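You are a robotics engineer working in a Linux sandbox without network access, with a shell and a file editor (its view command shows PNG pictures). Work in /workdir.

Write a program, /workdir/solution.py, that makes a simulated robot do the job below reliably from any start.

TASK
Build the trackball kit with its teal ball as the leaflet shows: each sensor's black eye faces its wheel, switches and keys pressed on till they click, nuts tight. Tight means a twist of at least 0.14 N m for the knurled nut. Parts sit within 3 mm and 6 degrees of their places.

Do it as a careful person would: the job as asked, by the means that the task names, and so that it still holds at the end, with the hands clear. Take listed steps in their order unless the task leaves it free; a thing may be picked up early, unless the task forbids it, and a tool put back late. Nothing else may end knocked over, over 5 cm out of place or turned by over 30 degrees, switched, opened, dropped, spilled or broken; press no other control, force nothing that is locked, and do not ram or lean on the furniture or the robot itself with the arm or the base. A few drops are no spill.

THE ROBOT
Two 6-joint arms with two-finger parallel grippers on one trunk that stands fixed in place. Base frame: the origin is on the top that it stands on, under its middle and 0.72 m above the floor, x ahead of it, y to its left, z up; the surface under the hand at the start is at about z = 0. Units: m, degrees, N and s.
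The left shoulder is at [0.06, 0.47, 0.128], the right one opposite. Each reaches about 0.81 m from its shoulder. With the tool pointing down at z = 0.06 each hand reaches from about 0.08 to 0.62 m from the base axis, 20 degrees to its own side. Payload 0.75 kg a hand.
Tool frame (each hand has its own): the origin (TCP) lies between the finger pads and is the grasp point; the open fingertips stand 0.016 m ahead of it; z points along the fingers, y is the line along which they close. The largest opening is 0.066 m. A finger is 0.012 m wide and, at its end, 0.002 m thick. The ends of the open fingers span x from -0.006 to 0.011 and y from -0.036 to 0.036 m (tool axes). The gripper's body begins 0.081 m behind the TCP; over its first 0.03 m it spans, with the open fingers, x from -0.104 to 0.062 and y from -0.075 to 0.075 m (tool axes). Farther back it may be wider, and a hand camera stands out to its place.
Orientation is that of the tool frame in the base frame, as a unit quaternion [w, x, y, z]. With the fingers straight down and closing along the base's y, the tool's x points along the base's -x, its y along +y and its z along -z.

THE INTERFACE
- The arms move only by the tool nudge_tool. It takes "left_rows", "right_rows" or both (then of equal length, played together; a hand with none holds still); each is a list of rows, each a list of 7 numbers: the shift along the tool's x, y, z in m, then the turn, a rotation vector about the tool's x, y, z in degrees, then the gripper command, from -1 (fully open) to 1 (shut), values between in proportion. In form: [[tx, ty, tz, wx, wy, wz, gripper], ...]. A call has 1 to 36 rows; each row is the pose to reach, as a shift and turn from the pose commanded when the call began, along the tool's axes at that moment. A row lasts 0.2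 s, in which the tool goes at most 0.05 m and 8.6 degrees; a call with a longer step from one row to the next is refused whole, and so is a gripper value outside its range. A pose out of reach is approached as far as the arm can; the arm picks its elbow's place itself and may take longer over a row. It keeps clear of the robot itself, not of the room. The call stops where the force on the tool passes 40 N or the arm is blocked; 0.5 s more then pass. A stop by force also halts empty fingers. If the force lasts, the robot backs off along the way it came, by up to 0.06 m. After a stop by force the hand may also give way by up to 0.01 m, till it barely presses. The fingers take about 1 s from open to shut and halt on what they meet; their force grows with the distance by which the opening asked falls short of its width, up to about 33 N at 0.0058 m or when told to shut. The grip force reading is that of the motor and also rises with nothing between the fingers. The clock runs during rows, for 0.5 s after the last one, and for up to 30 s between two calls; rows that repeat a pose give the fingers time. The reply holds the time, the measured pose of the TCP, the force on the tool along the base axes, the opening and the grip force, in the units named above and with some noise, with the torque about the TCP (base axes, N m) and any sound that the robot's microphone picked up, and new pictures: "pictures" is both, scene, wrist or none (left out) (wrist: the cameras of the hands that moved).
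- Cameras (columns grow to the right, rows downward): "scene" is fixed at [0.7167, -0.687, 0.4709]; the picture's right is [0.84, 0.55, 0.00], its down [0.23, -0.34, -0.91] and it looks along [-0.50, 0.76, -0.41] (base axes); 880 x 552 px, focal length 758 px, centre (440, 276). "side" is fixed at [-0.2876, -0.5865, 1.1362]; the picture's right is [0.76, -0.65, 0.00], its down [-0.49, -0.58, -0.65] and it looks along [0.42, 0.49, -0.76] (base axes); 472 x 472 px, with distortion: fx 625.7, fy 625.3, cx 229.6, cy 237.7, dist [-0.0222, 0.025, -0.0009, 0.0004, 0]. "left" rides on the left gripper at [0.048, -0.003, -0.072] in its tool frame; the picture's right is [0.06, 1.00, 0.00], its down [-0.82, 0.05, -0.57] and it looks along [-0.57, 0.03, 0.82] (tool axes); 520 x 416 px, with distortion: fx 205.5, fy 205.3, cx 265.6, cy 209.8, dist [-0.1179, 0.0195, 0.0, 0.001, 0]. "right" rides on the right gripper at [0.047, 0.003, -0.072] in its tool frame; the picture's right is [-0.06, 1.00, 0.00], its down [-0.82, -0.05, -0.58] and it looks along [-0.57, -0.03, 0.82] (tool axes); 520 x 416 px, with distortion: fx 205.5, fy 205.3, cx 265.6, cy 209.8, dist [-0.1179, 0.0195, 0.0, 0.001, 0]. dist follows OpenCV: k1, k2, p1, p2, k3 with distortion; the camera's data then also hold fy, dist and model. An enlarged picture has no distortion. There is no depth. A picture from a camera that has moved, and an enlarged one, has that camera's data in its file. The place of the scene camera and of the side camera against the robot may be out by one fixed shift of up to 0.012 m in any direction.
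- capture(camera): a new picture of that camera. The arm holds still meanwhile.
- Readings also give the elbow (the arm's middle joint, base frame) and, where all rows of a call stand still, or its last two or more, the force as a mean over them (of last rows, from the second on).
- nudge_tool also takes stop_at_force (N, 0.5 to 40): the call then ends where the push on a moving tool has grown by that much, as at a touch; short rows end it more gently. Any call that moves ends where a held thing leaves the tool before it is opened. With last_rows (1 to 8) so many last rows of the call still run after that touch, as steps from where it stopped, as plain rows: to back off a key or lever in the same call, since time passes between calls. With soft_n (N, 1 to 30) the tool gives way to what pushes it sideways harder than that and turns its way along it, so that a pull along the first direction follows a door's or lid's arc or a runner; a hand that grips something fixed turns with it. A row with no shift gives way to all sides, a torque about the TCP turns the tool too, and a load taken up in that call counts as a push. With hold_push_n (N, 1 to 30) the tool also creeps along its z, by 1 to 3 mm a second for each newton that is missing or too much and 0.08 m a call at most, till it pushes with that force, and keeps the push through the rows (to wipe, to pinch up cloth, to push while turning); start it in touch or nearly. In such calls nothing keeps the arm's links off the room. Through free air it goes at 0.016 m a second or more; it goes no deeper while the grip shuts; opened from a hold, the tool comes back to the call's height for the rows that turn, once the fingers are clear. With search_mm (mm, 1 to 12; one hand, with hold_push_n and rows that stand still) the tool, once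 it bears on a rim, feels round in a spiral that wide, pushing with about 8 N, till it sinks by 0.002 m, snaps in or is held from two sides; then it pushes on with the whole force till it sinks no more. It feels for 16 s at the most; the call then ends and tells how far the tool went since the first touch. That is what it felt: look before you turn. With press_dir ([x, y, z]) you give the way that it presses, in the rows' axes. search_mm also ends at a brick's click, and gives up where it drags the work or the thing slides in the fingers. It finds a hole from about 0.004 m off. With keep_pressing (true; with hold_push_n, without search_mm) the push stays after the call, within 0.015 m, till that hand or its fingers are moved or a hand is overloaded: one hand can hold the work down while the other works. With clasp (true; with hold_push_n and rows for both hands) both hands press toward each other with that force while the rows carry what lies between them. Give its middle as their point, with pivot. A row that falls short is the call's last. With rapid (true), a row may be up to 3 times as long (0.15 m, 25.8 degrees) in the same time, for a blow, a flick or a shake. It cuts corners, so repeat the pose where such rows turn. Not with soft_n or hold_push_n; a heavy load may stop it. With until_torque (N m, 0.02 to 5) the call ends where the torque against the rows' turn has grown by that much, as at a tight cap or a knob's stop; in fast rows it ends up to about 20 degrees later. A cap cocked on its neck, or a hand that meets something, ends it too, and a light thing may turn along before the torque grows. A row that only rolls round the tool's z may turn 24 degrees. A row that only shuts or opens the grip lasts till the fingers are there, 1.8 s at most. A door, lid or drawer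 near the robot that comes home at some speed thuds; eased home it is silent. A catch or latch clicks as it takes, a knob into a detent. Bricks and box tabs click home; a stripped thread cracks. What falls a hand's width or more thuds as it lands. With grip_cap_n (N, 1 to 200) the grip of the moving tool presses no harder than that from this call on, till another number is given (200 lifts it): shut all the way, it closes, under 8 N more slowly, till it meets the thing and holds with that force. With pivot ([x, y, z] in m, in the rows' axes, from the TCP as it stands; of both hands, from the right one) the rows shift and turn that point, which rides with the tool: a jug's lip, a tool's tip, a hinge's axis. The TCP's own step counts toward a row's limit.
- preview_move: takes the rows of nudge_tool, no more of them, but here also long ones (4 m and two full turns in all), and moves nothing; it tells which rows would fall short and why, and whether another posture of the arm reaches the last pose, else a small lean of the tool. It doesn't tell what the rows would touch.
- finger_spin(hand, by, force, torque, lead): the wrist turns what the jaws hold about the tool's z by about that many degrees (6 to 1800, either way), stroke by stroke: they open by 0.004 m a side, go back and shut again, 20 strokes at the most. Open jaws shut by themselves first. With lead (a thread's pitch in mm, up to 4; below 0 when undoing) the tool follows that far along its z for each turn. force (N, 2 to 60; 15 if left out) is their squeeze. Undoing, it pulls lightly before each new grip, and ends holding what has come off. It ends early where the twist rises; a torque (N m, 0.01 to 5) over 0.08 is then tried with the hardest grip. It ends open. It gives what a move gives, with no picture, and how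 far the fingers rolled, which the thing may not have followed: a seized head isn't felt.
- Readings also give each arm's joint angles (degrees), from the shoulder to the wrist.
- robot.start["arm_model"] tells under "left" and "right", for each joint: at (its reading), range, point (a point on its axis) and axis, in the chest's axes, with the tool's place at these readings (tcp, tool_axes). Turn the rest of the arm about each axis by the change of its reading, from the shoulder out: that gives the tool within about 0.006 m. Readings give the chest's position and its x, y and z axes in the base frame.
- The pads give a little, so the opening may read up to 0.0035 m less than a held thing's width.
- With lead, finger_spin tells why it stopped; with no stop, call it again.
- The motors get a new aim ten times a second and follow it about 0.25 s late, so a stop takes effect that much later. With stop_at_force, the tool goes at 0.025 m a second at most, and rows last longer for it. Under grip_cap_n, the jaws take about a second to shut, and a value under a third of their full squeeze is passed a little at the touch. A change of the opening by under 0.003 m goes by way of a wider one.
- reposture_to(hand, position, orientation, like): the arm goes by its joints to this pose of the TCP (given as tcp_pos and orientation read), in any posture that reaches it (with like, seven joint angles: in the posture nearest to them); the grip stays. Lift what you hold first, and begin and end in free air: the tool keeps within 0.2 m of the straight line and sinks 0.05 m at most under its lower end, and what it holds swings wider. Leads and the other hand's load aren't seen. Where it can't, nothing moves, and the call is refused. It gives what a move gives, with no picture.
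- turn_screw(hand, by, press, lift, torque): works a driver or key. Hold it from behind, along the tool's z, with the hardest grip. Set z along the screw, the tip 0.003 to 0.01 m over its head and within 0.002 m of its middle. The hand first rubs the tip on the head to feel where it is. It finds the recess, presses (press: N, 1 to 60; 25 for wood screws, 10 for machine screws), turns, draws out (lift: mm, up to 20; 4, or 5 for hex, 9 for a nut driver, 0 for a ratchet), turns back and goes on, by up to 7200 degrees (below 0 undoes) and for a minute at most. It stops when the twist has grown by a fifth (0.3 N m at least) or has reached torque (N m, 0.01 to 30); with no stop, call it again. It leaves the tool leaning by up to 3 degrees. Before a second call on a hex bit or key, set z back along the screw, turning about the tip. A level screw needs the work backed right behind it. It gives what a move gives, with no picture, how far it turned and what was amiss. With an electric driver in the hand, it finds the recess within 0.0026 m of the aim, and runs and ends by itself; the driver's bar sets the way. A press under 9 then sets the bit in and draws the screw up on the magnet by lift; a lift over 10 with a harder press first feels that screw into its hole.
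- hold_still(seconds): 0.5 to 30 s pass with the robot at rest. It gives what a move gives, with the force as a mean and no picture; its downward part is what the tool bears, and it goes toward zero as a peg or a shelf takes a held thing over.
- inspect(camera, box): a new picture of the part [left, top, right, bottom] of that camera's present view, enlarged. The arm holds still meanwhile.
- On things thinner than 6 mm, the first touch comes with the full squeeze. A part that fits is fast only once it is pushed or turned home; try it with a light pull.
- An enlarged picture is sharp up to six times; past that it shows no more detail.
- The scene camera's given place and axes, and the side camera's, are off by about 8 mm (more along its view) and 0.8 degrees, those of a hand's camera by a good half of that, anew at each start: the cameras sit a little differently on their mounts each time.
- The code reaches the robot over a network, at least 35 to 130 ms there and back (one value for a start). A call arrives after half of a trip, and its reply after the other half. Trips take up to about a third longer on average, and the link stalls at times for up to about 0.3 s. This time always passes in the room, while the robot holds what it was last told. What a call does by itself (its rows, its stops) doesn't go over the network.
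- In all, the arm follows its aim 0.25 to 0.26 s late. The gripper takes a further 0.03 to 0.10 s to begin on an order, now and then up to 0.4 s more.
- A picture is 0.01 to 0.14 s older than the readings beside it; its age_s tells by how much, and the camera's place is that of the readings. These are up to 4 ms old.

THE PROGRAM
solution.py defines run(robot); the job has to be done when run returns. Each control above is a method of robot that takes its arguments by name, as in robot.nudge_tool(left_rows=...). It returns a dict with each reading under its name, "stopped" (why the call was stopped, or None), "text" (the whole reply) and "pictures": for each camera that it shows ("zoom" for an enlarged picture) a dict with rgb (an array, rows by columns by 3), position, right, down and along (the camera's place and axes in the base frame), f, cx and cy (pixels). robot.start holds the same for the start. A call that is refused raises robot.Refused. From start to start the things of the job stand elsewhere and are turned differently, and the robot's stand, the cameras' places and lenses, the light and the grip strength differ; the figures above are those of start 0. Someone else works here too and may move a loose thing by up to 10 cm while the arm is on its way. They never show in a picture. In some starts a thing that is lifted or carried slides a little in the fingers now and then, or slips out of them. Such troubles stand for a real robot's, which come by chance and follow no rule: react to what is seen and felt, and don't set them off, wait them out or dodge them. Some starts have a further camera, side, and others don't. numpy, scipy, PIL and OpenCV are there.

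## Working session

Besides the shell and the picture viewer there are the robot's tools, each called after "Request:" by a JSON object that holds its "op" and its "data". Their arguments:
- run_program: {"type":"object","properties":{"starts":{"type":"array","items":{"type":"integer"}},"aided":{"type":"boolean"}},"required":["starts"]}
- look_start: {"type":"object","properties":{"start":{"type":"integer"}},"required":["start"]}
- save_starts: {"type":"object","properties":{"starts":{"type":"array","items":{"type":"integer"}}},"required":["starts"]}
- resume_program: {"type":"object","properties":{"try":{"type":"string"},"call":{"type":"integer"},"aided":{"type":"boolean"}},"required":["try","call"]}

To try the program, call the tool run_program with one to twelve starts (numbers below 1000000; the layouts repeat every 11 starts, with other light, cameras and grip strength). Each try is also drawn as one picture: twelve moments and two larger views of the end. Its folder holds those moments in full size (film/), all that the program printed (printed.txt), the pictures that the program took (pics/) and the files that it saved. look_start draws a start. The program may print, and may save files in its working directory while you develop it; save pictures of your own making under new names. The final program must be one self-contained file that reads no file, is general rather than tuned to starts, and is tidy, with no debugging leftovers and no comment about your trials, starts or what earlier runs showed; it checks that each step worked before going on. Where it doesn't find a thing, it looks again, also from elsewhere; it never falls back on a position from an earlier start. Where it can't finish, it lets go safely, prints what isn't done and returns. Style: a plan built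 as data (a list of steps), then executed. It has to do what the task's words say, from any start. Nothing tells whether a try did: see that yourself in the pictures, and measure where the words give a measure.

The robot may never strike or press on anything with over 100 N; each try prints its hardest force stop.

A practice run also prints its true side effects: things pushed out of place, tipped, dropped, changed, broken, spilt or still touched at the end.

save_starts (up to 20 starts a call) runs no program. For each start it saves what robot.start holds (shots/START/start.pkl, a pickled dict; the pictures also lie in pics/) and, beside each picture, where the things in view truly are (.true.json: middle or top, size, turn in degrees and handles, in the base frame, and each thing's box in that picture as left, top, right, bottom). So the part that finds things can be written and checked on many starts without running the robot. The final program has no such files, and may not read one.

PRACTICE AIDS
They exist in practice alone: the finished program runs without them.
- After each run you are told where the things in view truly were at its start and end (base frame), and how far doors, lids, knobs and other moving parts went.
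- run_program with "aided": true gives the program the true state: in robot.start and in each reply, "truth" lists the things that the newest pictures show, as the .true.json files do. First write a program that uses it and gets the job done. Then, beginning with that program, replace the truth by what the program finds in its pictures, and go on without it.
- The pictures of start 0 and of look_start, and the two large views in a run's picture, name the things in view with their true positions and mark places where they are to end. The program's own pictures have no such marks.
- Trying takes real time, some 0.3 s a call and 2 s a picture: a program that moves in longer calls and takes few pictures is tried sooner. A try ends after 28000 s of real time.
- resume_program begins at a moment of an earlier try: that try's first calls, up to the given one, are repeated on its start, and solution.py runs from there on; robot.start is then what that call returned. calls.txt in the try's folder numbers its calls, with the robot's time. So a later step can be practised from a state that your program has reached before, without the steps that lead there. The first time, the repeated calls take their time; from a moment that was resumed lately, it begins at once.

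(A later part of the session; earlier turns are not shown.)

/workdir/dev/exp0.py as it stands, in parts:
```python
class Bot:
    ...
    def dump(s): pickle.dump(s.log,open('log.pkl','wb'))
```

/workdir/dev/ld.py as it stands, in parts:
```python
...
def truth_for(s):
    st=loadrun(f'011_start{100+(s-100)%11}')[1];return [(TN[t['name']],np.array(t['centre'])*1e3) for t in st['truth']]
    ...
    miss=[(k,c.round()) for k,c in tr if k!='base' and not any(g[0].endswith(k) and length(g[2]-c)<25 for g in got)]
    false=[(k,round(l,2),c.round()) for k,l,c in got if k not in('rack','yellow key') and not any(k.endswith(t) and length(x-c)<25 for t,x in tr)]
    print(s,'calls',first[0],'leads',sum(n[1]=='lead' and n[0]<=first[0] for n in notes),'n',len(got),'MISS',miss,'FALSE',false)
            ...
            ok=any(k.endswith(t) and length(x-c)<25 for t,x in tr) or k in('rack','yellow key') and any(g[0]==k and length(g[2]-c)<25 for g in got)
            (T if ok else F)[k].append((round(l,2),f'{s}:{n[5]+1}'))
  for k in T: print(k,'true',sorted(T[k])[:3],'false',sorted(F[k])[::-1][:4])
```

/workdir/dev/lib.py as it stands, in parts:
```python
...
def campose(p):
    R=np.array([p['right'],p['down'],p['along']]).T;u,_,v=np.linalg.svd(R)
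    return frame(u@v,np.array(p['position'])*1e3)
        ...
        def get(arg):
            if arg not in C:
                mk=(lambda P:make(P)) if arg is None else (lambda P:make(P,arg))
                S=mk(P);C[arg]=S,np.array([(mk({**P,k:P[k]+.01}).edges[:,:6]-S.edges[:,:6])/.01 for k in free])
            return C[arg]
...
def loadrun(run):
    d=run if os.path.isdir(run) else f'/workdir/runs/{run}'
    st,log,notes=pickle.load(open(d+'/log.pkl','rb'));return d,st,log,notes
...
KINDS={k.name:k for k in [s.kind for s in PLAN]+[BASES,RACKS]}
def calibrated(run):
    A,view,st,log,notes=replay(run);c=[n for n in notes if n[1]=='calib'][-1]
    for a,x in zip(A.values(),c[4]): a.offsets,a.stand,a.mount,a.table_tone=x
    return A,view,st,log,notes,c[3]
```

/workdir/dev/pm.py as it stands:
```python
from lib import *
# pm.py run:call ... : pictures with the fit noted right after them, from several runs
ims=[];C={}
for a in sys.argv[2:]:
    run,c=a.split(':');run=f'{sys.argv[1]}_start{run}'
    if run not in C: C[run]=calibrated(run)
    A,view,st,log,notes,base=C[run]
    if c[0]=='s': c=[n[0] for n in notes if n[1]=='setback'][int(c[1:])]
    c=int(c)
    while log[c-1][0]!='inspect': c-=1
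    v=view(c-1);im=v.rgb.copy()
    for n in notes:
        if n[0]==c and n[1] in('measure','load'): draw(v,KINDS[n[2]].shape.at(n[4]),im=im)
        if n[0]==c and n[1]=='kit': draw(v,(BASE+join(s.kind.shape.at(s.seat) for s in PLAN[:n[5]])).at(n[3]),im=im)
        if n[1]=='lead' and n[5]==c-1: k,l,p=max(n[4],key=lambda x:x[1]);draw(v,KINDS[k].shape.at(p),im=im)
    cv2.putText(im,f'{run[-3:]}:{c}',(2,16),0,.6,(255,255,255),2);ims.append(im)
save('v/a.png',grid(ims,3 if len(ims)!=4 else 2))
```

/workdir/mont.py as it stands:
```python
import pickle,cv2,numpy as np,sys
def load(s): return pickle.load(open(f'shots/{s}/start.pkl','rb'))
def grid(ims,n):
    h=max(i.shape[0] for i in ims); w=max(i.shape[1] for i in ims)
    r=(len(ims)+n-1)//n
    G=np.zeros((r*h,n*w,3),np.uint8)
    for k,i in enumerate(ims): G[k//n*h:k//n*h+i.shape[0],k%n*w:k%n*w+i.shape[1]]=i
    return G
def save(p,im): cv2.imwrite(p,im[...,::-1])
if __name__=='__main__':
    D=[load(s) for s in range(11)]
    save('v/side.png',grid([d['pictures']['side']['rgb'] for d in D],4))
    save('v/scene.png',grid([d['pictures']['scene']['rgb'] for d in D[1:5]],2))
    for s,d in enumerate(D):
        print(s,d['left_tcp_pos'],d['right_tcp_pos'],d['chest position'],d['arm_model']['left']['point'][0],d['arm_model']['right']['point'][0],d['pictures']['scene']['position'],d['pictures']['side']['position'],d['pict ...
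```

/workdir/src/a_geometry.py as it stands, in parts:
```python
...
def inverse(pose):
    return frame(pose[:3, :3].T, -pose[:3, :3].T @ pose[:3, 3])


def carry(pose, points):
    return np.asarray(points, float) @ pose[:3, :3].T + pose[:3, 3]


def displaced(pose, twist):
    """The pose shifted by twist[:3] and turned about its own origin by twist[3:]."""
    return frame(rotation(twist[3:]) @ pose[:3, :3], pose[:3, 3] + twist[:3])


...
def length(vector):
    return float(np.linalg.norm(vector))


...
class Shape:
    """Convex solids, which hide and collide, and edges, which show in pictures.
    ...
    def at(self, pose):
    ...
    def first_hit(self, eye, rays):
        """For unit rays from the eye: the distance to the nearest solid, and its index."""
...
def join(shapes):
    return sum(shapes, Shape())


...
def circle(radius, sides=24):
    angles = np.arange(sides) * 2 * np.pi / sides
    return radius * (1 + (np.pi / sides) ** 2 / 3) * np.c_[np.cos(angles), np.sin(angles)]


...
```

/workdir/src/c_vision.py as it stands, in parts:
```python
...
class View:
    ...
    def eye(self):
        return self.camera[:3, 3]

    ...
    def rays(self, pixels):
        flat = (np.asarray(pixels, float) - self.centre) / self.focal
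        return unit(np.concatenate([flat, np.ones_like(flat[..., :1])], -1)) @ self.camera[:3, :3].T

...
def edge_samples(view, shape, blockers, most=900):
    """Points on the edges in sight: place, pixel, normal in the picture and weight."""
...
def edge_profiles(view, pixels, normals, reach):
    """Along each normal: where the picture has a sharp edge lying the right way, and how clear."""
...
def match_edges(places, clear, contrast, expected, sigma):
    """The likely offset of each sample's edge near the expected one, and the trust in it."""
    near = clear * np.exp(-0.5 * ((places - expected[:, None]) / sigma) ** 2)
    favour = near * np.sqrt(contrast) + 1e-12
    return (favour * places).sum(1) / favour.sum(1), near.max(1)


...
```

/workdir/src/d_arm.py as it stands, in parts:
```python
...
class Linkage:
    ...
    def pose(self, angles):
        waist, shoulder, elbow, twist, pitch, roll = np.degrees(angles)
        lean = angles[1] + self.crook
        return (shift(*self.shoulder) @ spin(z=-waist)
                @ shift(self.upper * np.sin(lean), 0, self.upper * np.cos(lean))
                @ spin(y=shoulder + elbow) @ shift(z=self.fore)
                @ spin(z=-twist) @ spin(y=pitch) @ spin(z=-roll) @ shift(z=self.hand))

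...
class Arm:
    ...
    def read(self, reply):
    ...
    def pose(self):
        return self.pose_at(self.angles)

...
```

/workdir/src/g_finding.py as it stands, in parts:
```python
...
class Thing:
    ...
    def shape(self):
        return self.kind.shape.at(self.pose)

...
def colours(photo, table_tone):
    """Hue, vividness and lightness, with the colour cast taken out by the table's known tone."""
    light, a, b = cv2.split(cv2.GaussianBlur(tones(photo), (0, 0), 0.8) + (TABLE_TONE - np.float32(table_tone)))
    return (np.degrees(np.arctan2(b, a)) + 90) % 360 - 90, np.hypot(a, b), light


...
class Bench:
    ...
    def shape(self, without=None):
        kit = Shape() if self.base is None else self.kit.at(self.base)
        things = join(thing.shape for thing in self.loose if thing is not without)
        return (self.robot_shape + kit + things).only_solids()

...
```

```bash
cd /workdir/dev && python3 pm.py 022 224:174 227:93 228:109 230:148 221:169 228:140 230:153 227:165 221:193 221:163 227:76 220:76
```

```text
(no output)
```

View /workdir/dev/v/a.png

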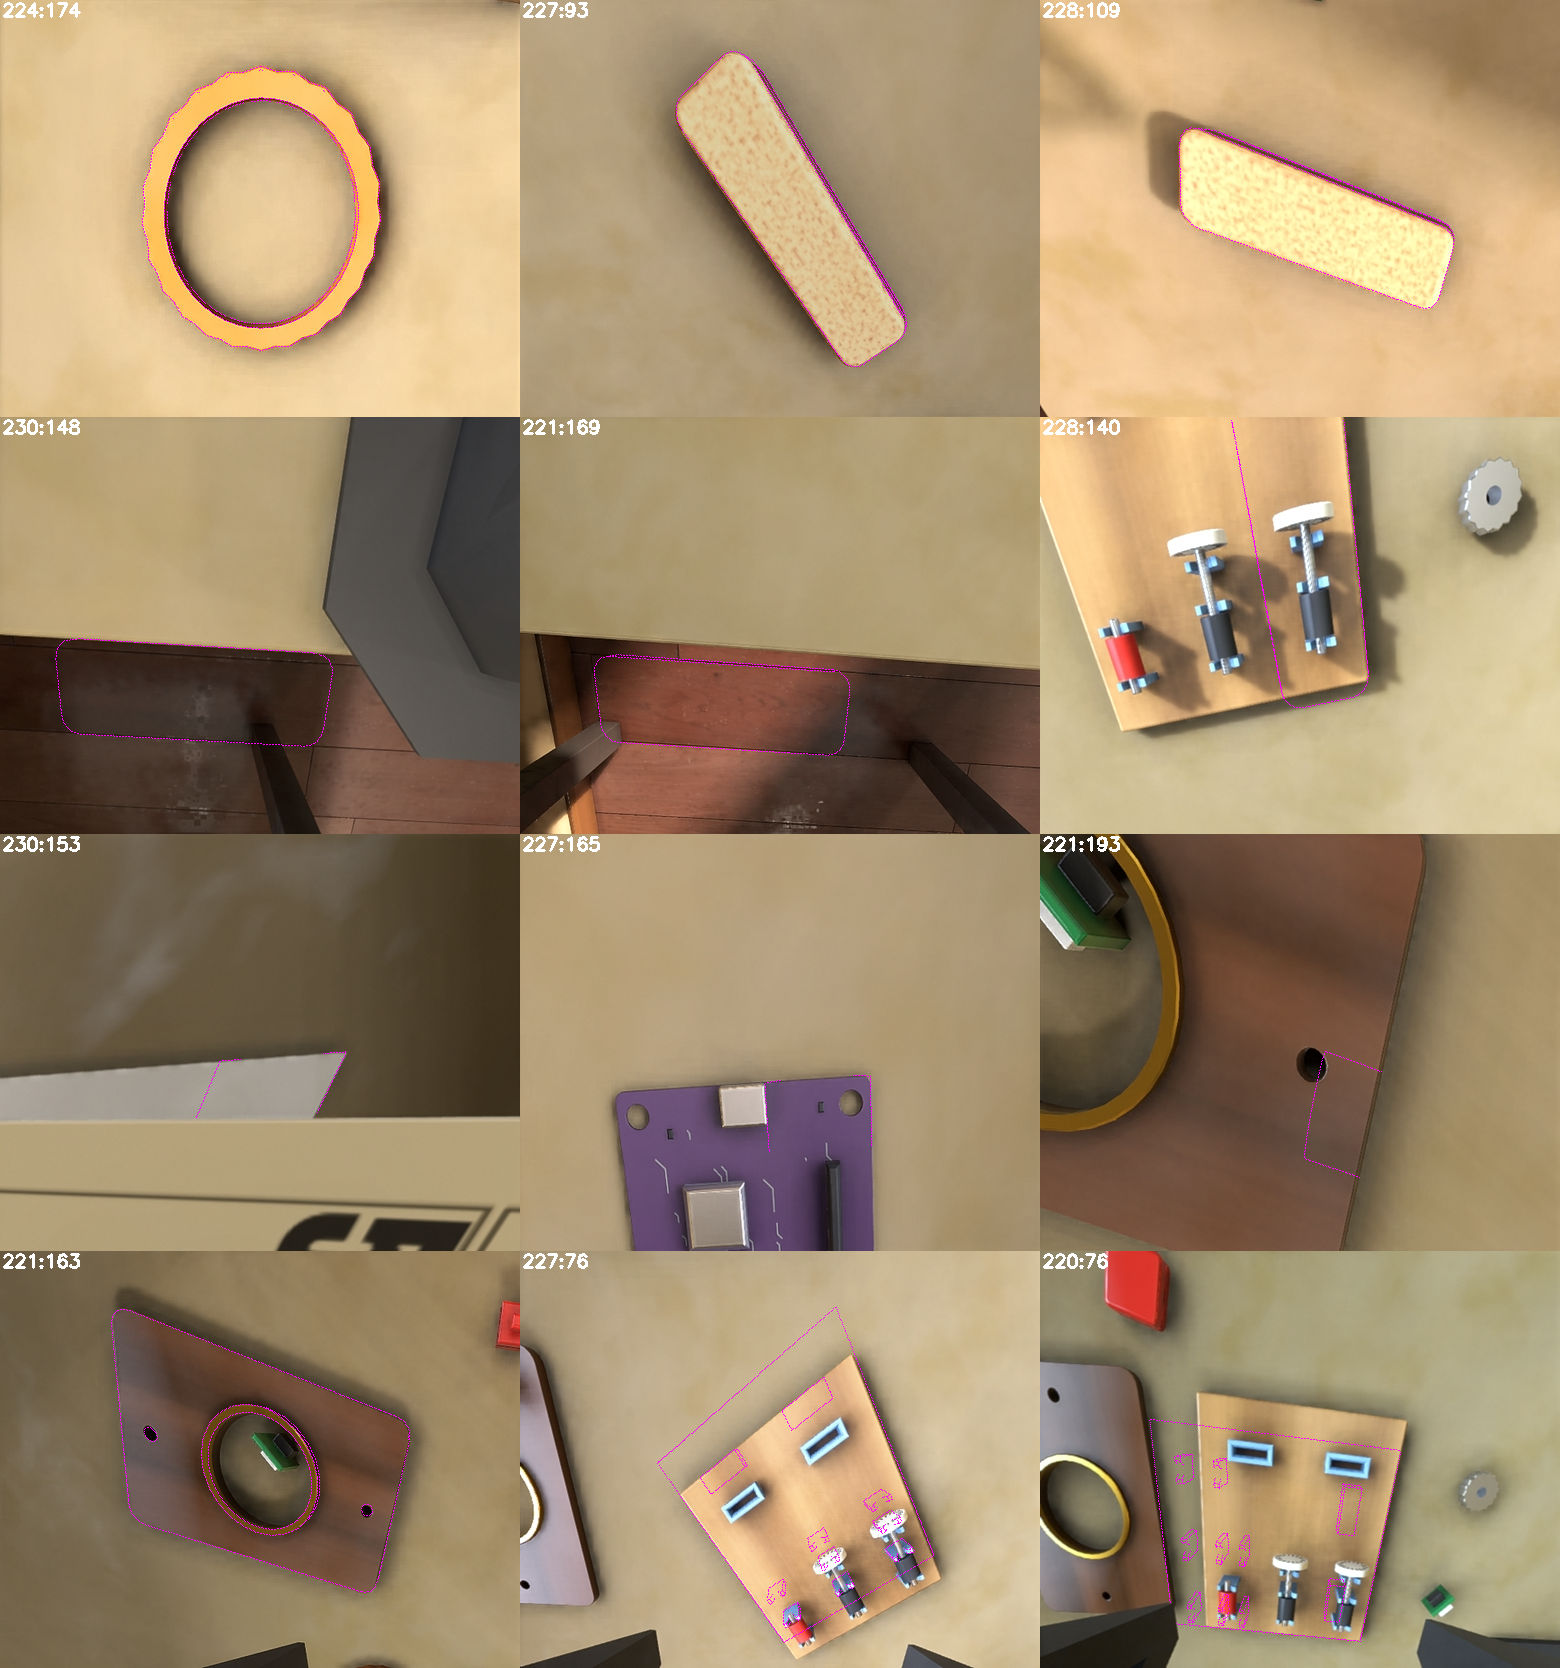

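```bash
cd /workdir/dev && nproc && cat > col2.py <<'E'
from ld import *
want={'ring':'orange','wrist rest':'cork','nut':'steel','top plate':'walnut','rack':'wood'}
R=defaultdict(list);B=defaultdict(list)
for run in sorted(glob.glob(f'/workdir/runs/{sys.argv[1]}_*')):
    A,view,st,log,notes,base=calibrated(run);s=int(run.split('start')[1]);tr=truth_for(s);best={}
    first=[n for n in notes if n[1]=='loose'][0]
    for n in notes:
        if n[1]=='lead' and n[0]<=first[0]:
            for k,l,p in n[4]:
                c=carry(p,KINDS[k].middle)
                for j,(t,x) in enumerate(tr+[('rack',c)]):
                    if k.endswith(t) and length(x-c)<15 and l>best.get((k,j),(0,))[0]: best[k,j]=l,p,n[5]
    for (k,j),(l,p,c) in best.items():
        B[k].append(round(l,2))
        if k in want:
            v=view(c);sh=KINDS[k].shape.at(p);px=np.stack(np.meshgrid(np.arange(4,516,3),np.arange(4,412,3)),-1).reshape(-1,2)
            _,w=sh.first_hit(v.eye,v.rays(px));own=np.isin(w,[i for i,so in enumerate(sh.solids) if so[3]==want[k]])
            vals=[np.percentile(x[tuple(px[own].T[::-1])],[15,50,85]) for x in colours(v.photo,tuple(v.arm.table_tone))]
            R[k].append(f'{s} l{l:.2f} hue {vals[0].round()} viv {vals[1].round(2)} light {vals[2].round(2)} rgb {np.median(v.rgb[tuple(px[own].T[::-1])],0)}')
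for k in B: print(k,sorted(B[k])[:5])
for k in ('ring','wrist rest','top plate'): print(k);print('\n'.join(R[k]))
E
python3 col2.py 022
```

```text
2
rack [0.47, 0.54, 0.57, 0.59, 0.61]
top plate [0.74, 0.75, 0.76, 0.77, 0.79]
wrist rest [0.21, 0.33, 0.59, 0.66, 0.69]
switch board [0.66, 0.68, 0.69, 0.69, 0.69]
ring [0.15, 0.78, 0.82, 0.84, 0.85]
teal ball [0.74, 0.77, 0.79, 0.79, 0.79]
red key [0.87, 0.9, 0.9, 0.9, 0.9]
red switch [0.7, 0.75, 0.8, 0.83, 0.84]
yellow switch [0.7, 0.7, 0.78, 0.84, 0.85]
sensor [0.46, 0.49, 0.57, 0.64, 0.64]
nut [0.48, 0.58, 0.6, 0.61, 0.63]
base [0.69, 0.69, 0.7, 0.71, 0.72]
ring
220 l0.87 hue [58. 62. 66.] viv [0.85 1.06 1.21] light [-0.68 -0.06 -0.  ] rgb [198. 121.  47.]
221 l0.87 hue [62. 64. 66.] viv [0.9  0.99 1.09] light [-0.1   0.01  0.05] rgb [245. 146.  55.]
222 l0.78 hue [62. 64. 66.] viv [0.77 0.85 0.91] light [-0.02  0.06  0.1 ] rgb [255. 157.  75.]
223 l0.87 hue [57. 59. 60.] viv [0.76 0.83 0.96] light [-0.63  0.    0.03] rgb [175. 102.  55.]
224 l0.15 hue [68. 71. 72.] viv [0.64 0.7  0.77] light [-0.03  0.11  0.14] rgb [255. 189.  95.]
225 l0.85 hue [61. 62. 63.] viv [0.83 0.9  0.95] light [-0.02  0.07  0.1 ] rgb [250. 153.  71.]
226 l0.85 hue [61. 63. 64.] viv [0.91 0.99 1.08] light [-0.1  -0.03  0.01] rgb [184. 121.  55.]
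227 l0.84 hue [66. 68. 69.] viv [0.75 0.81 0.88] light [-0.03  0.06  0.09] rgb [255. 180.  90.]
228 l0.82 hue [61. 63. 66.] viv [0.82 0.92 1.03] light [-0.29 -0.14  0.09] rgb [214. 129.  61.]
229 l0.88 hue [62. 64. 66.] viv [0.86 0.97 1.06] light [-0.63  0.    0.05] rgb [240. 148.  62.]
230 l0.89 hue [61. 63. 64.] viv [0.9  0.97 1.07] light [-0.52 -0.07 -0.03] rgb [231. 137.  56.]
wrist rest
220 l0.79 hue [64. 65. 66.] viv [0.4  0.42 0.43] light [0.33 0.38 0.42] rgb [240. 196. 141.]
221 l0.78 hue [64. 64. 65.] viv [0.4  0.42 0.43] light [0.07 0.12 0.16] rgb [178. 140.  97.]
222 l0.80 hue [63. 64. 65.] viv [0.43 0.45 0.47] light [0.19 0.25 0.28] rgb [201. 161. 120.]
223 l0.69 hue [64. 64. 65.] viv [0.45 0.46 0.47] light [0.21 0.28 0.32] rgb [182. 142. 103.]
224 l0.59 hue [64. 65. 71.] viv [0.35 0.44 0.49] light [0.11 0.24 0.34] rgb [246. 198. 138.]
225 l0.81 hue [64. 65. 66.] viv [0.39 0.41 0.44] light [0.21 0.26 0.29] rgb [243. 195. 138.]
226 l0.76 hue [63. 64. 65.] viv [0.44 0.45 0.47] light [0.12 0.17 0.21] rgb [145. 116.  82.]
227 l0.21 hue [69. 73. 76.] viv [0.29 0.32 0.36] light [0.31 0.35 0.38] rgb [221. 194. 146.]
228 l0.33 hue [64. 65. 66.] viv [0.28 0.29 0.3 ] light [-0.24 -0.23 -0.21] rgb [105.  80.  56.]
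229 l0.75 hue [64. 66. 68.] viv [0.37 0.4  0.43] light [0.21 0.26 0.29] rgb [231. 190. 135.]
230 l0.66 hue [64. 65. 65.] viv [0.4  0.42 0.44] light [0.31 0.37 0.41] rgb [226. 179. 123.]
top plate
220 l0.82 hue [50. 52. 54.] viv [0.36 0.42 0.49] light [-0.53 -0.4  -0.33] rgb [92. 70. 54.]
221 l0.77 hue [32. 49. 51.] viv [0.15 0.35 0.43] light [-0.57 -0.41 -0.29] rgb [102.  74.  56.]
222 l0.74 hue [41. 45. 50.] viv [0.21 0.27 0.34] light [-0.36 -0.27 -0.21] rgb [127.  91.  80.]
223 l0.76 hue [44. 48. 51.] viv [0.21 0.27 0.37] light [-0.34 -0.24 -0.16] rgb [95. 71. 62.]
224 l0.80 hue [49. 51. 53.] viv [0.36 0.44 0.53] light [-0.68 -0.53 -0.39] rgb [111.  73.  54.]
225 l0.85 hue [23. 36. 42.] viv [0.1  0.16 0.25] light [-0.16 -0.06  0.04] rgb [140. 117. 110.]
226 l0.75 hue [51. 53. 55.] viv [0.35 0.41 0.48] light [-0.37 -0.26 -0.19] rgb [98. 81. 67.]
227 l0.84 hue [51. 52. 55.] viv [0.36 0.44 0.52] light [-0.65 -0.52 -0.4 ] rgb [107.  76.  60.]
228 l0.82 hue [47. 49. 51.] viv [0.26 0.36 0.48] light [-0.54 -0.36 -0.17] rgb [118.  90.  72.]
229 l0.84 hue [48. 50. 51.] viv [0.31 0.39 0.48] light [-0.37 -0.25 -0.18] rgb [132.  95.  74.]
230 l0.79 hue [49. 50. 52.] viv [0.27 0.35 0.42] light [-0.59 -0.47 -0.27] rgb [103.  74.  57.]
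```

```bash
cd /workdir/dev && cat > sc.py <<'E'
from ld import *
P=np.array([c for s in range(11) for k,c in truth_for(s)]);print(np.sort(P[:,0])[[0,1,2,-3,-2,-1]],np.sort(P[:,1])[[0,1,2,-3,-2,-1]])
out=[]
for run in sorted(glob.glob(f'/workdir/runs/{sys.argv[1]}_*')):
    A,view,st,log,notes,base=calibrated(run);s=int(run.split('start')[1]);tr=truth_for(s)
    first=[n for n in notes if n[1]=='loose'][0]
    for n in notes:
        if n[1]=='lead' and n[0]<=first[0]:
            v=None
            for k,l,p in n[4]:
                c=carry(p,KINDS[k].middle);ok=any(k.endswith(t) and length(x-c)<15 for t,x in tr)
                if k in('base','rack','yellow key') or l<.1: continue
                v=v or view(n[5]);pts,px,no,w=edge_samples(v,KINDS[k].shape.at(p),Shape())
                _,t=match_edges(*edge_profiles(v,px,no,7),np.zeros(len(px)),1.6)
                out.append((k,ok,f'{s}:{n[5]+1}',l,abs(p[2,2]-1)<.05,c,px,no,w,t))
pickle.dump(out,open('sc.pkl','wb'))
E
python3 sc.py 022 && cat > sc2.py <<'E'
from ld import *
out=pickle.load(open('sc.pkl','rb'))
def sect(px,w,t,n):
    d=px-(px.min(0)+px.max(0))/2;d=d@np.linalg.inv(np.linalg.cholesky(np.cov(d.T)+np.eye(2))).T
    k=np.int32((np.arctan2(d[:,1],d[:,0])/2/np.pi+.5)*n)%n
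    return (np.bincount(k,w*t,n)+.3)/(np.bincount(k,w,n)+1)
def q0(px,no,w,t): return t@w/w.sum()
def q1(px,no,w,t): return sect(px,w,t,8).mean()
def q2(px,no,w,t): return np.sort(sect(px,w,t,8))[:4].mean()
def q3(px,no,w,t): return np.exp(np.log(sect(px,w,t,12)+.02).mean())
for f in (q0,q1,q2,q3):
    print(f.__name__)
    for kind in('nut','wrist rest','sensor','top plate','red switch'):
        T={};F=[]
        for k,ok,nm,l,up,c,*a in out:
            if k!=kind: continue
            q=round(float(f(*a)),2)
            if ok: key=(nm[:3],*np.round(c[:2]/100));T[key]=max(T.get(key,(0,)),(q,nm))
            else: F.append((q,nm+('' if up else '*')))
        print('  ',kind,'T',*[f'{q}@{n}' for q,n in sorted(T.values())[:4]],' F',*[f'{q}@{n}' for q,n in sorted(F)[::-1][:6]])
E
python3 sc2.py
```

```text
[ 46.  55.  58. 499. 503. 609.] [-361. -352. -313.  476.  485.  505.]
q0
   nut T 0.53@220:182 0.59@228:173 0.61@228:174 0.61@230:162  F 0.7@220:179* 0.69@227:165* 0.66@227:190* 0.63@220:167* 0.62@229:168* 0.57@230:153*
   wrist rest T 0.69@230:95 0.75@223:89 0.76@224:106 0.78@226:97  F 0.69@221:169* 0.59@230:148* 0.54@226:141* 0.52@220:133* 0.51@222:144* 0.49@229:149*
   sensor T 0.68@223:153 0.7@225:150 0.7@229:147 0.71@222:137  F 0.58@228:105* 0.56@223:130* 0.55@229:108 0.54@221:109* 0.53@223:125* 0.53@223:106
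   top plate T 0.76@222:130 0.77@221:161 0.77@226:143 0.78@223:161  F 0.28@225:166 0.21@224:182
   red switch T 0.7@226:121 0.76@229:120 0.8@230:120 0.83@224:127  F 0.6@224:124* 0.59@230:105* 0.58@226:118 0.56@222:112* 0.55@227:123 0.55@225:103
q1
   nut T 0.52@220:182 0.57@228:173 0.59@230:162 0.6@228:174  F 0.6@227:165* 0.53@220:179* 0.53@220:167* 0.52@227:190* 0.49@230:153* 0.49@229:168*
   wrist rest T 0.69@230:95 0.72@224:106 0.73@223:89 0.77@222:102  F 0.61@221:169* 0.54@230:148* 0.49@228:140 0.46@222:144* 0.45@227:128 0.44@227:104
   sensor T 0.69@223:153 0.69@225:150 0.7@229:147 0.71@222:137  F 0.61@228:105* 0.53@229:108 0.53@224:93* 0.52@229:91* 0.52@223:130* 0.52@223:106
   top plate T 0.75@222:130 0.76@221:161 0.76@226:143 0.78@223:161  F 0.29@225:166 0.2@224:182
   red switch T 0.69@226:121 0.75@229:120 0.79@230:120 0.81@227:131  F 0.61@224:124* 0.58@230:105* 0.58@226:118 0.55@225:103 0.54@227:123 0.54@223:101
q2
   nut T 0.46@220:182 0.48@228:173 0.51@225:184 0.51@228:174  F 0.39@227:165* 0.32@223:184 0.32@222:160 0.31@229:181* 0.31@228:176 0.3@222:154
   wrist rest T 0.55@230:95 0.57@224:106 0.63@222:102 0.65@223:89  F 0.39@221:169* 0.32@230:148* 0.24@222:144* 0.23@222:135* 0.22@227:104 0.2@229:149*
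   sensor T 0.58@229:147 0.59@223:153 0.61@222:137 0.62@225:150  F 0.51@228:105* 0.44@229:108 0.42@223:106 0.39@230:99 0.38@223:99 0.37@222:116*
   top plate T 0.71@221:161 0.72@222:130 0.72@226:143 0.74@223:161  F 0.11@225:166 0.11@224:182
   red switch T 0.66@226:121 0.71@229:120 0.73@230:120 0.74@227:131  F 0.47@225:103 0.46@226:118 0.44@224:124* 0.42@227:123 0.41@230:105* 0.41@229:110
q3
   nut T 0.53@220:182 0.58@228:173 0.59@230:162 0.6@228:174  F 0.51@227:165* 0.46@227:190* 0.44@220:179* 0.36@229:168* 0.36@223:184 0.36@223:180*
   wrist rest T 0.6@222:102 0.64@224:106 0.7@230:95 0.76@223:89  F 0.48@221:169* 0.41@230:148* 0.34@227:128 0.34@222:144* 0.33@227:104 0.3@229:149*
   sensor T 0.69@223:153 0.7@225:150 0.71@229:147 0.72@222:137  F 0.57@228:105* 0.53@229:108 0.51@223:106 0.49@230:99 0.47@226:109 0.46@223:145*
   top plate T 0.77@222:130 0.78@221:161 0.78@226:143 0.8@223:161  F 0.22@225:166 0.19@224:182
   red switch T 0.72@226:121 0.77@229:120 0.8@230:120 0.81@227:131  F 0.58@224:124* 0.56@226:118 0.53@230:105* 0.53@227:123 0.53@225:103 0.5@223:101
```

```bash
cd /workdir/dev && cat ../runs/022_start224/printed.txt | cut -c1-200; python3 lg.py 022_start224 nut route,setback | cut -c1-200; ls ../runs/022_start224/film; python3 - <<'E'
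from lib import *
A,view,st,log,notes,base=calibrated('022_start224')
for i,l in enumerate(log):
    if l[2].get('stopped') and 'force' in l[2]['stopped']:
        s=[k for k in l[1] if 'rows' in k][0][:-5];a=A[s];a.read(l[2]);print(i,s,a.pose[:3].round(2).tolist(),l[2][s+'_force'],l[2][s+'_ft_torque'],l[2]['time'])
ims=[load(f) for f in sorted(glob.glob('../runs/022_start224/pics/000_s*.png'))]
print([i.shape for i in ims])
save('v/a.png',np.hstack([cv2.resize(i,(int(i.shape[1]*620/i.shape[0]),620)) for i in ims]))
E
```

```text
setback: stopped in row 14 (left hand): the force on the tool passed its limit at 48 N (the readings are from after the stop); the commanded pose is now the measured one
setback: stopped in row 20 (left hand): the force on the tool passed its limit at 52 N (the readings are from after the stop); the commanded pose is now the measured one
setback: stopped in row 20 (left hand): the force on the tool passed its limit at 40 N (the readings are from after the stop); the commanded pose is now the measured one
setback: stopped in row 1 (left hand): the force on the tool passed its limit at 40 N (the readings are from after the stop); the commanded pose is now the measured one
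setback: stopped in row 20 (left hand): the force on the tool passed its limit at 47 N (the readings are from after the stop); the commanded pose is now the measured one
not done: second nut, ring, ball, wrist rest

== first nut left c3 w22 g7.0 7.0  @704; 
== second nut left c5 w22 g7.0 7.0  @863; SETBACK stopped in row 14 (left hand): the force on the tool passed its limit at 48 N (the readings are from after the stop); the commanded pose is now the me
== second nut left c5 w22 g7.0 7.0  @870; SETBACK stopped in row 20 (left hand): the force on the tool passed its limit at 52 N (the readings are from after the stop); the commanded pose is now the me
== second nut left c5 w22 g7.0 7.0  @877; SETBACK stopped in row 20 (left hand): the force on the tool passed its limit at 40 N (the readings are from after the stop); the commanded pose is now the me
== second nut left c5 w22 g7.0 7.0  @884; SETBACK stopped in row 1 (left hand): the force on the tool passed its limit at 40 N (the readings are from after the stop); the commanded pose is now the mea
== second nut left c5 w22 g7.0 7.0  @906; SETBACK stopped in row 20 (left hand): the force on the tool passed its limit at 47 N (the readings are from after the stop); the commanded pose is now the me
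00_0s.png
01_41s.png
02_84s.png
03_129s.png
04_186s.png
05_293s.png
06_364s.png
07_502s.png
08_689s.png
09_849s.png
10_992s.png
11_1113s.png
864 left [[-0.98, 0.19, -0.03, 580.1], [0.19, 0.98, -0.01, 342.64], [0.03, -0.01, -1.0, 107.62]] [7.9, -1.2, 5.2] [-0.15, -1.14, 0.13] 1026.5
871 left [[-1.0, 0.03, -0.03, 585.34], [0.03, 1.0, 0.01, 349.01], [0.03, 0.01, -1.0, 113.84]] [6.1, -2.4, 6.0] [0.05, -1.19, 0.09] 1042.0
878 left [[-1.0, 0.03, -0.0, 588.34], [0.03, 1.0, 0.0, 346.48], [0.0, 0.0, -1.0, 113.2]] [6.7, -2.0, 5.5] [-0.04, -1.06, 0.1] 1056.9
900 left [[-0.98, 0.13, 0.13, 612.36], [0.13, 0.99, -0.0, 363.54], [-0.13, 0.02, -0.99, 100.81]] [-12.1, 1.9, -2.5] [-0.06, -0.08, -0.01] 1084.5
907 left [[-1.0, 0.03, -0.03, 585.04], [0.03, 1.0, -0.01, 340.86], [0.03, -0.01, -1.0, 115.69]] [8.5, -2.1, 5.2] [0.04, -1.08, 0.12] 1099.9Traceback (most recent call last):
  File "<stdin>", line 6, in <module>
  File "/workdir/mont.py", line 2, in load
    def load(s): return pickle.load(open(f'shots/{s}/start.pkl','rb'))
                                    ~~~~^^^^^^^^^^^^^^^^^^^^^^^^^^^^^
FileNotFoundError: [Errno 2] No such file or directory: 'shots/../runs/022_start224/pics/000_scene.png/start.pkl'
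```

```bash
cd /workdir/dev && python3 - <<'E'
from lib import *
ims=[cv2.imread(f)[...,::-1] for f in sorted(glob.glob('../runs/022_start224/pics/000_s*.png'))+['../runs/022_start224/film/11_1113s.png']]
print([i.shape for i in ims], os.listdir('../runs/022_start224'))
save('v/a.png',np.hstack([cv2.resize(i,(int(i.shape[1]*520/i.shape[0]),520)) for i in ims]))
E
```

```text
[(552, 880, 3), (472, 472, 3), (400, 640, 3)] ['film', 'calls.txt', 'solution.py', 'printed.txt', 'clutter.png', 'pics', 'log.pkl', 'film.png']
```

View /workdir/dev/v/a.png

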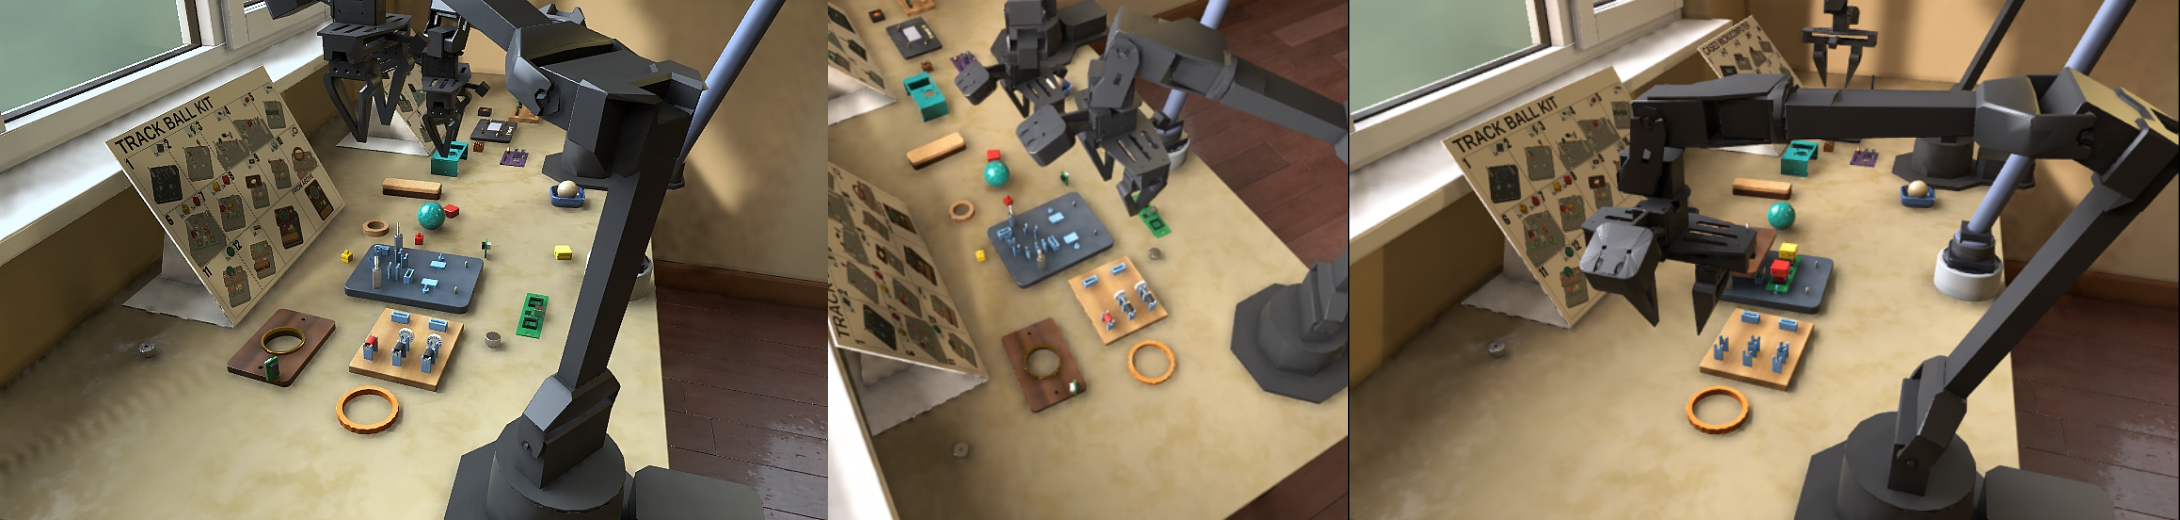

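```bash
cd /workdir/dev && python3 - <<'E'
from lib import *
ims=[]
for s in (224,220,221,227):
    d,st,log,notes=loadrun(f'022_start{s}');p=st['pictures']['scene'];C=campose(p);im=cv2.imread(d+'/pics/000_scene.png')[...,::-1].copy();print(s,C[:3,3])
    pr=lambda P:(lambda l:l[:,:2]/l[:,2:]*p['f']+[p['cx'],p['cy']])(carry(inverse(C),P))
    for (x,z),col in (((690,200),(255,0,0)),((750,0),(0,255,0)),((700,0),(0,0,255))):
        P=np.array([[x,y,z] for y in np.linspace(-500,500,41)]);P=P[carry(inverse(C),P)[:,2]>100]
        for u in pr(P): cv2.circle(im,tuple(np.int32(u).tolist()),2,col,-1)
    ims.append(im)
save('v/a.png',grid(ims,2))
E
```

```text
224 [ 79.1 928.5 550.4]
220 [ 403.7 1038.8  404.9]
221 [-316.6 -759.   525.1]
227 [ 459.1 -680.5  530. ]
```

View /workdir/dev/v/a.png

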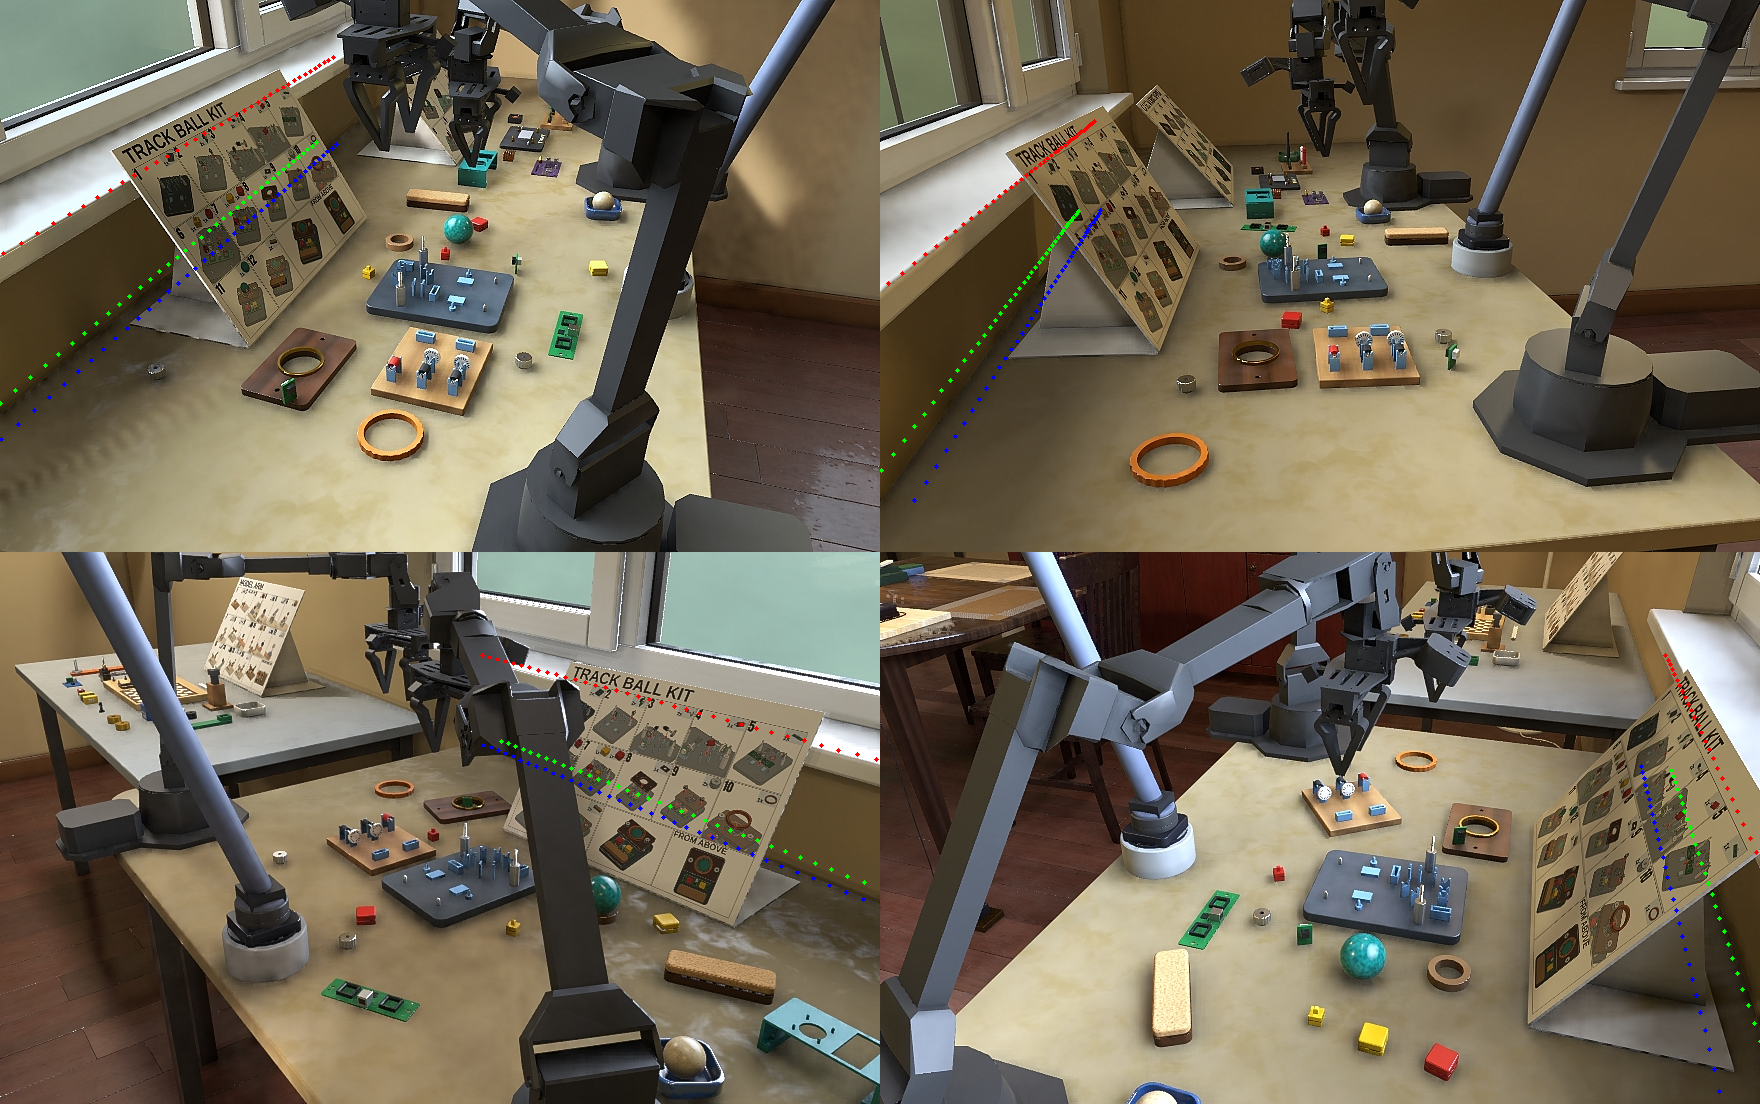

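```bash
cd /workdir/dev && cat > g1.py <<'E'
from lib import *
E=[]
for run in sorted(glob.glob(f'/workdir/runs/{sys.argv[1]}_*')):
    A,view,st,log,notes,base=calibrated(run)
    for n in notes:
        if n[1]=='route': r=n
        if n[1]=='grasp':
            a=A[r[3]];a.read(log[n[0]-1][2] if 'left_tcp_pos' in log[n[0]-1][2] else log[n[0]-2][2]);P=a.pose;T=displaced(P,-n[2])
            e=carry(P,[0,0,16])-carry(T,[0,0,16]);a.read(log[n[0]][2]);e2=carry(a.pose,[0,0,16])-carry(T,[0,0,16])
            E.append((length(e[:2]),e[2],length(e2[:2]),e2[2],run,n[0],r[3],T))
a=np.array([e[:4] for e in E]);print(len(a),np.percentile(a,[2,10,50,90,98,100],axis=0))
for e in sorted(E,key=lambda e:-e[0])[:5]:
    A,view,st,log,notes,base=calibrated(e[4]);a=A[e[6]];print(e[4][-3:],e[5]);prev=None
    for i in range(e[5]-7,e[5]+2):
        if 'left_tcp_pos' in log[i][2]:
            a.read(log[i][2]);rows=log[i][1].get(e[6]+'_rows')
            print('  ',i,len(rows or []),carry(a.pose,[0,0,16])-carry(e[7],[0,0,16]),np.degrees(a.angles-prev) if prev is not None else '',np.array(rows[-1][:6])*[1e3,1e3,1e3,1,1,1] if rows else '');prev=a.angles
E
python3 g1.py 022
```

```text
189 [[ 0.11 -1.44  0.25 -2.03]
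 [ 0.24 -0.68  0.43 -1.  ]
 [ 0.67 -0.04  1.1  -0.1 ]
 [ 1.55  0.57  2.39  0.7 ]
 [ 2.83  0.7   4.5   1.74]
 [ 4.6   2.33  7.5   2.42]]
229 1029
   1022 16 [-3.72 -1.67 44.25]  [ 74.55 182.85  48.05  -0.48   1.96 -48.44]
   1024 5 [-2.44 -5.27  9.68] [ 0.79  3.24  2.15 -0.62 -5.27  0.77] [-0.24 -2.61 36.07 -0.51  0.36  0.16]
   1026 1 [-0.87 -5.21  5.31] [ 0.01  0.25  0.54 -0.   -1.48  0.17] [ 0.51  0.47 10.25 -0.06  0.05 -0.34]
   1027 1 [-0.57 -4.57  0.08] [-0.01  0.49  0.33 -0.15 -0.94 -0.02] [-0.13  0.66  3.16 -0.27 -0.23  0.02]
   1029 1 [-0.76 -7.43 -0.49] [-0.03  0.    0.13  0.95 -0.12 -0.07] [-1.08 -4.39 -4.2   1.36 -0.55 -0.14]
   1030 1 [-0.77 -7.53 -0.49] [ 0.01 -0.    0.   -0.    0.    0.13] [0. 0. 0. 0. 0. 0.]
226 1017
   1010 24 [-5.18 -2.74 44.61]  [463.7   55.14  44.91   1.04   2.53 -83.8 ]
   1012 5 [-3.67 -4.44  8.12] [ 0.85  4.71  2.83 -0.67 -7.77  0.77] [-0.13 -1.97 37.71 -0.37 -0.02  0.13]
   1014 1 [-3.04 -4.5   3.02] [-0.03  0.34  0.86  0.13 -1.99  0.02] [ 3.52  0.35 11.01  0.02  0.22  0.03]
   1016 1 [-1.67 -4.1  -0.38] [ 0.04  0.5   0.2  -0.18 -1.05  0.4 ] [-1.13  0.18  3.88 -0.06 -0.72 -0.24]
   1017 1 [-1.57 -7.34 -0.75] [-0.03 -0.07  0.22  1.27 -0.38 -0.1 ] [-2.84 -3.98 -5.38  1.12 -0.85 -0.47]
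   1018 1 [-2.05 -7.65 -0.42] [-0.11 -0.06  0.    0.32  0.18 -0.22] [0. 0. 0. 0. 0. 0.]
229 864
   857 4 [-3.41 -3.78 15.69]  [-5.03 -0.61 24.26  0.36  0.58  0.7 ]
   859 1 [-3.16 -1.52  9.07] [ 1.44  1.43  0.67 -1.32 -1.5   1.52] [ 2.53  0.15  9.49 -1.6   1.43  0.79]
   860 1 [-2.42 -1.64  5.41] [ 1.06  0.99  0.19 -0.98 -0.96  2.1 ] [-1.1  -0.61  2.94 -1.22 -0.   -0.64]
   861 1 [-2.92 -1.37  2.93] [ 1.78  0.44  0.35 -1.17 -0.71  1.27] [-0.71 -0.39  2.71 -0.92  0.14  1.21]
   863 1 [-3.   -1.5  -0.06] [ 1.17  0.98  0.08 -0.83 -0.66  2.37] [-1.06 -1.23  2.11 -1.34 -0.19 -0.86]
   864 1 [-5.7  -3.25 -0.18] [ 1.24  0.03 -0.04  0.06 -0.13  1.05] [-5.13 -4.16 -4.83  0.02 -1.22  0.06]
   865 1 [-5.95 -3.63 -0.1 ] [ 0.2  -0.04 -0.01 -0.04 -0.03  0.14] [0. 0. 0. 0. 0. 0.]
224 629
   622 5 [ 2.66  1.27 17.84]  [-0.16  1.6  29.01  0.15 -0.72  1.08]
   624 1 [ 2.14 -0.76 11.32] [-0.02  0.64  0.12  0.24 -1.02 -0.28] [ 2.99  0.01 15.53  0.01  0.92  0.41]
   625 1 [ 1.15 -0.61  7.78] [ 0.    0.22  0.29  0.27 -0.46  0.16] [ 0.52 -0.45  3.32  0.19  0.31 -0.88]
   626 1 [-0.11  0.15  3.33] [ 0.04  0.5  -0.04  0.22  0.01  0.13] [ 0.54 -0.09  2.32  0.06  0.15  0.69]
   628 1 [ 2.55  1.5  -0.39] [-0.04  0.18  0.41 -0.65 -0.36  0.38] [-0.88  1.65  3.14 -0.57 -0.16 -0.98]
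   629 1 [3.37 1.75 0.15] [ 0.06  0.16 -0.4  -0.4   0.53  0.19] [-3.46  0.65 -9.   -0.15 -1.    0.46]
   630 1 [ 3.61 -0.53  0.26] [-0.05 -0.05  0.08  0.1  -0.69 -0.09] [0. 0. 0. 0. 0. 0.]
229 686
   679 4 [-2.   -5.22 16.1 ]  [-0.11 -1.12 22.33  0.09 -0.04  0.59]
   681 1 [ 0.14 -4.12  9.35] [-0.07  1.23  0.38 -0.11 -1.97  0.36] [ 2.08  0.14 10.27 -0.08  0.25 -0.42]
   682 1 [ 0.08 -4.12  5.96] [ 0.04  0.61  0.2  -0.04 -0.7   0.07] [-0.01  0.34  3.17 -0.02  0.07 -0.08]
   683 1 [ 0.67 -3.76  3.03] [ 0.05  0.51  0.2  -0.15 -0.83  0.16] [-0.08  0.32  2.73 -0.16  0.02 -0.03]
   685 1 [ 0.05 -2.79  0.68] [-0.03  0.21  0.38 -0.32 -0.74  0.32] [ 0.08  0.26  2.64 -0.16  0.04 -0.17]
   686 1 [ 0.85 -5.86  0.69] [-0.01 -0.    0.02  1.2  -0.13 -0.87] [-3.52 -2.07 -4.21  0.66 -1.17 -0.09]
   687 1 [ 1.16 -5.4   0.66] [-0.   -0.02  0.02 -0.15 -0.14  0.45] [0. 0. 0. 0. 0. 0.]
```

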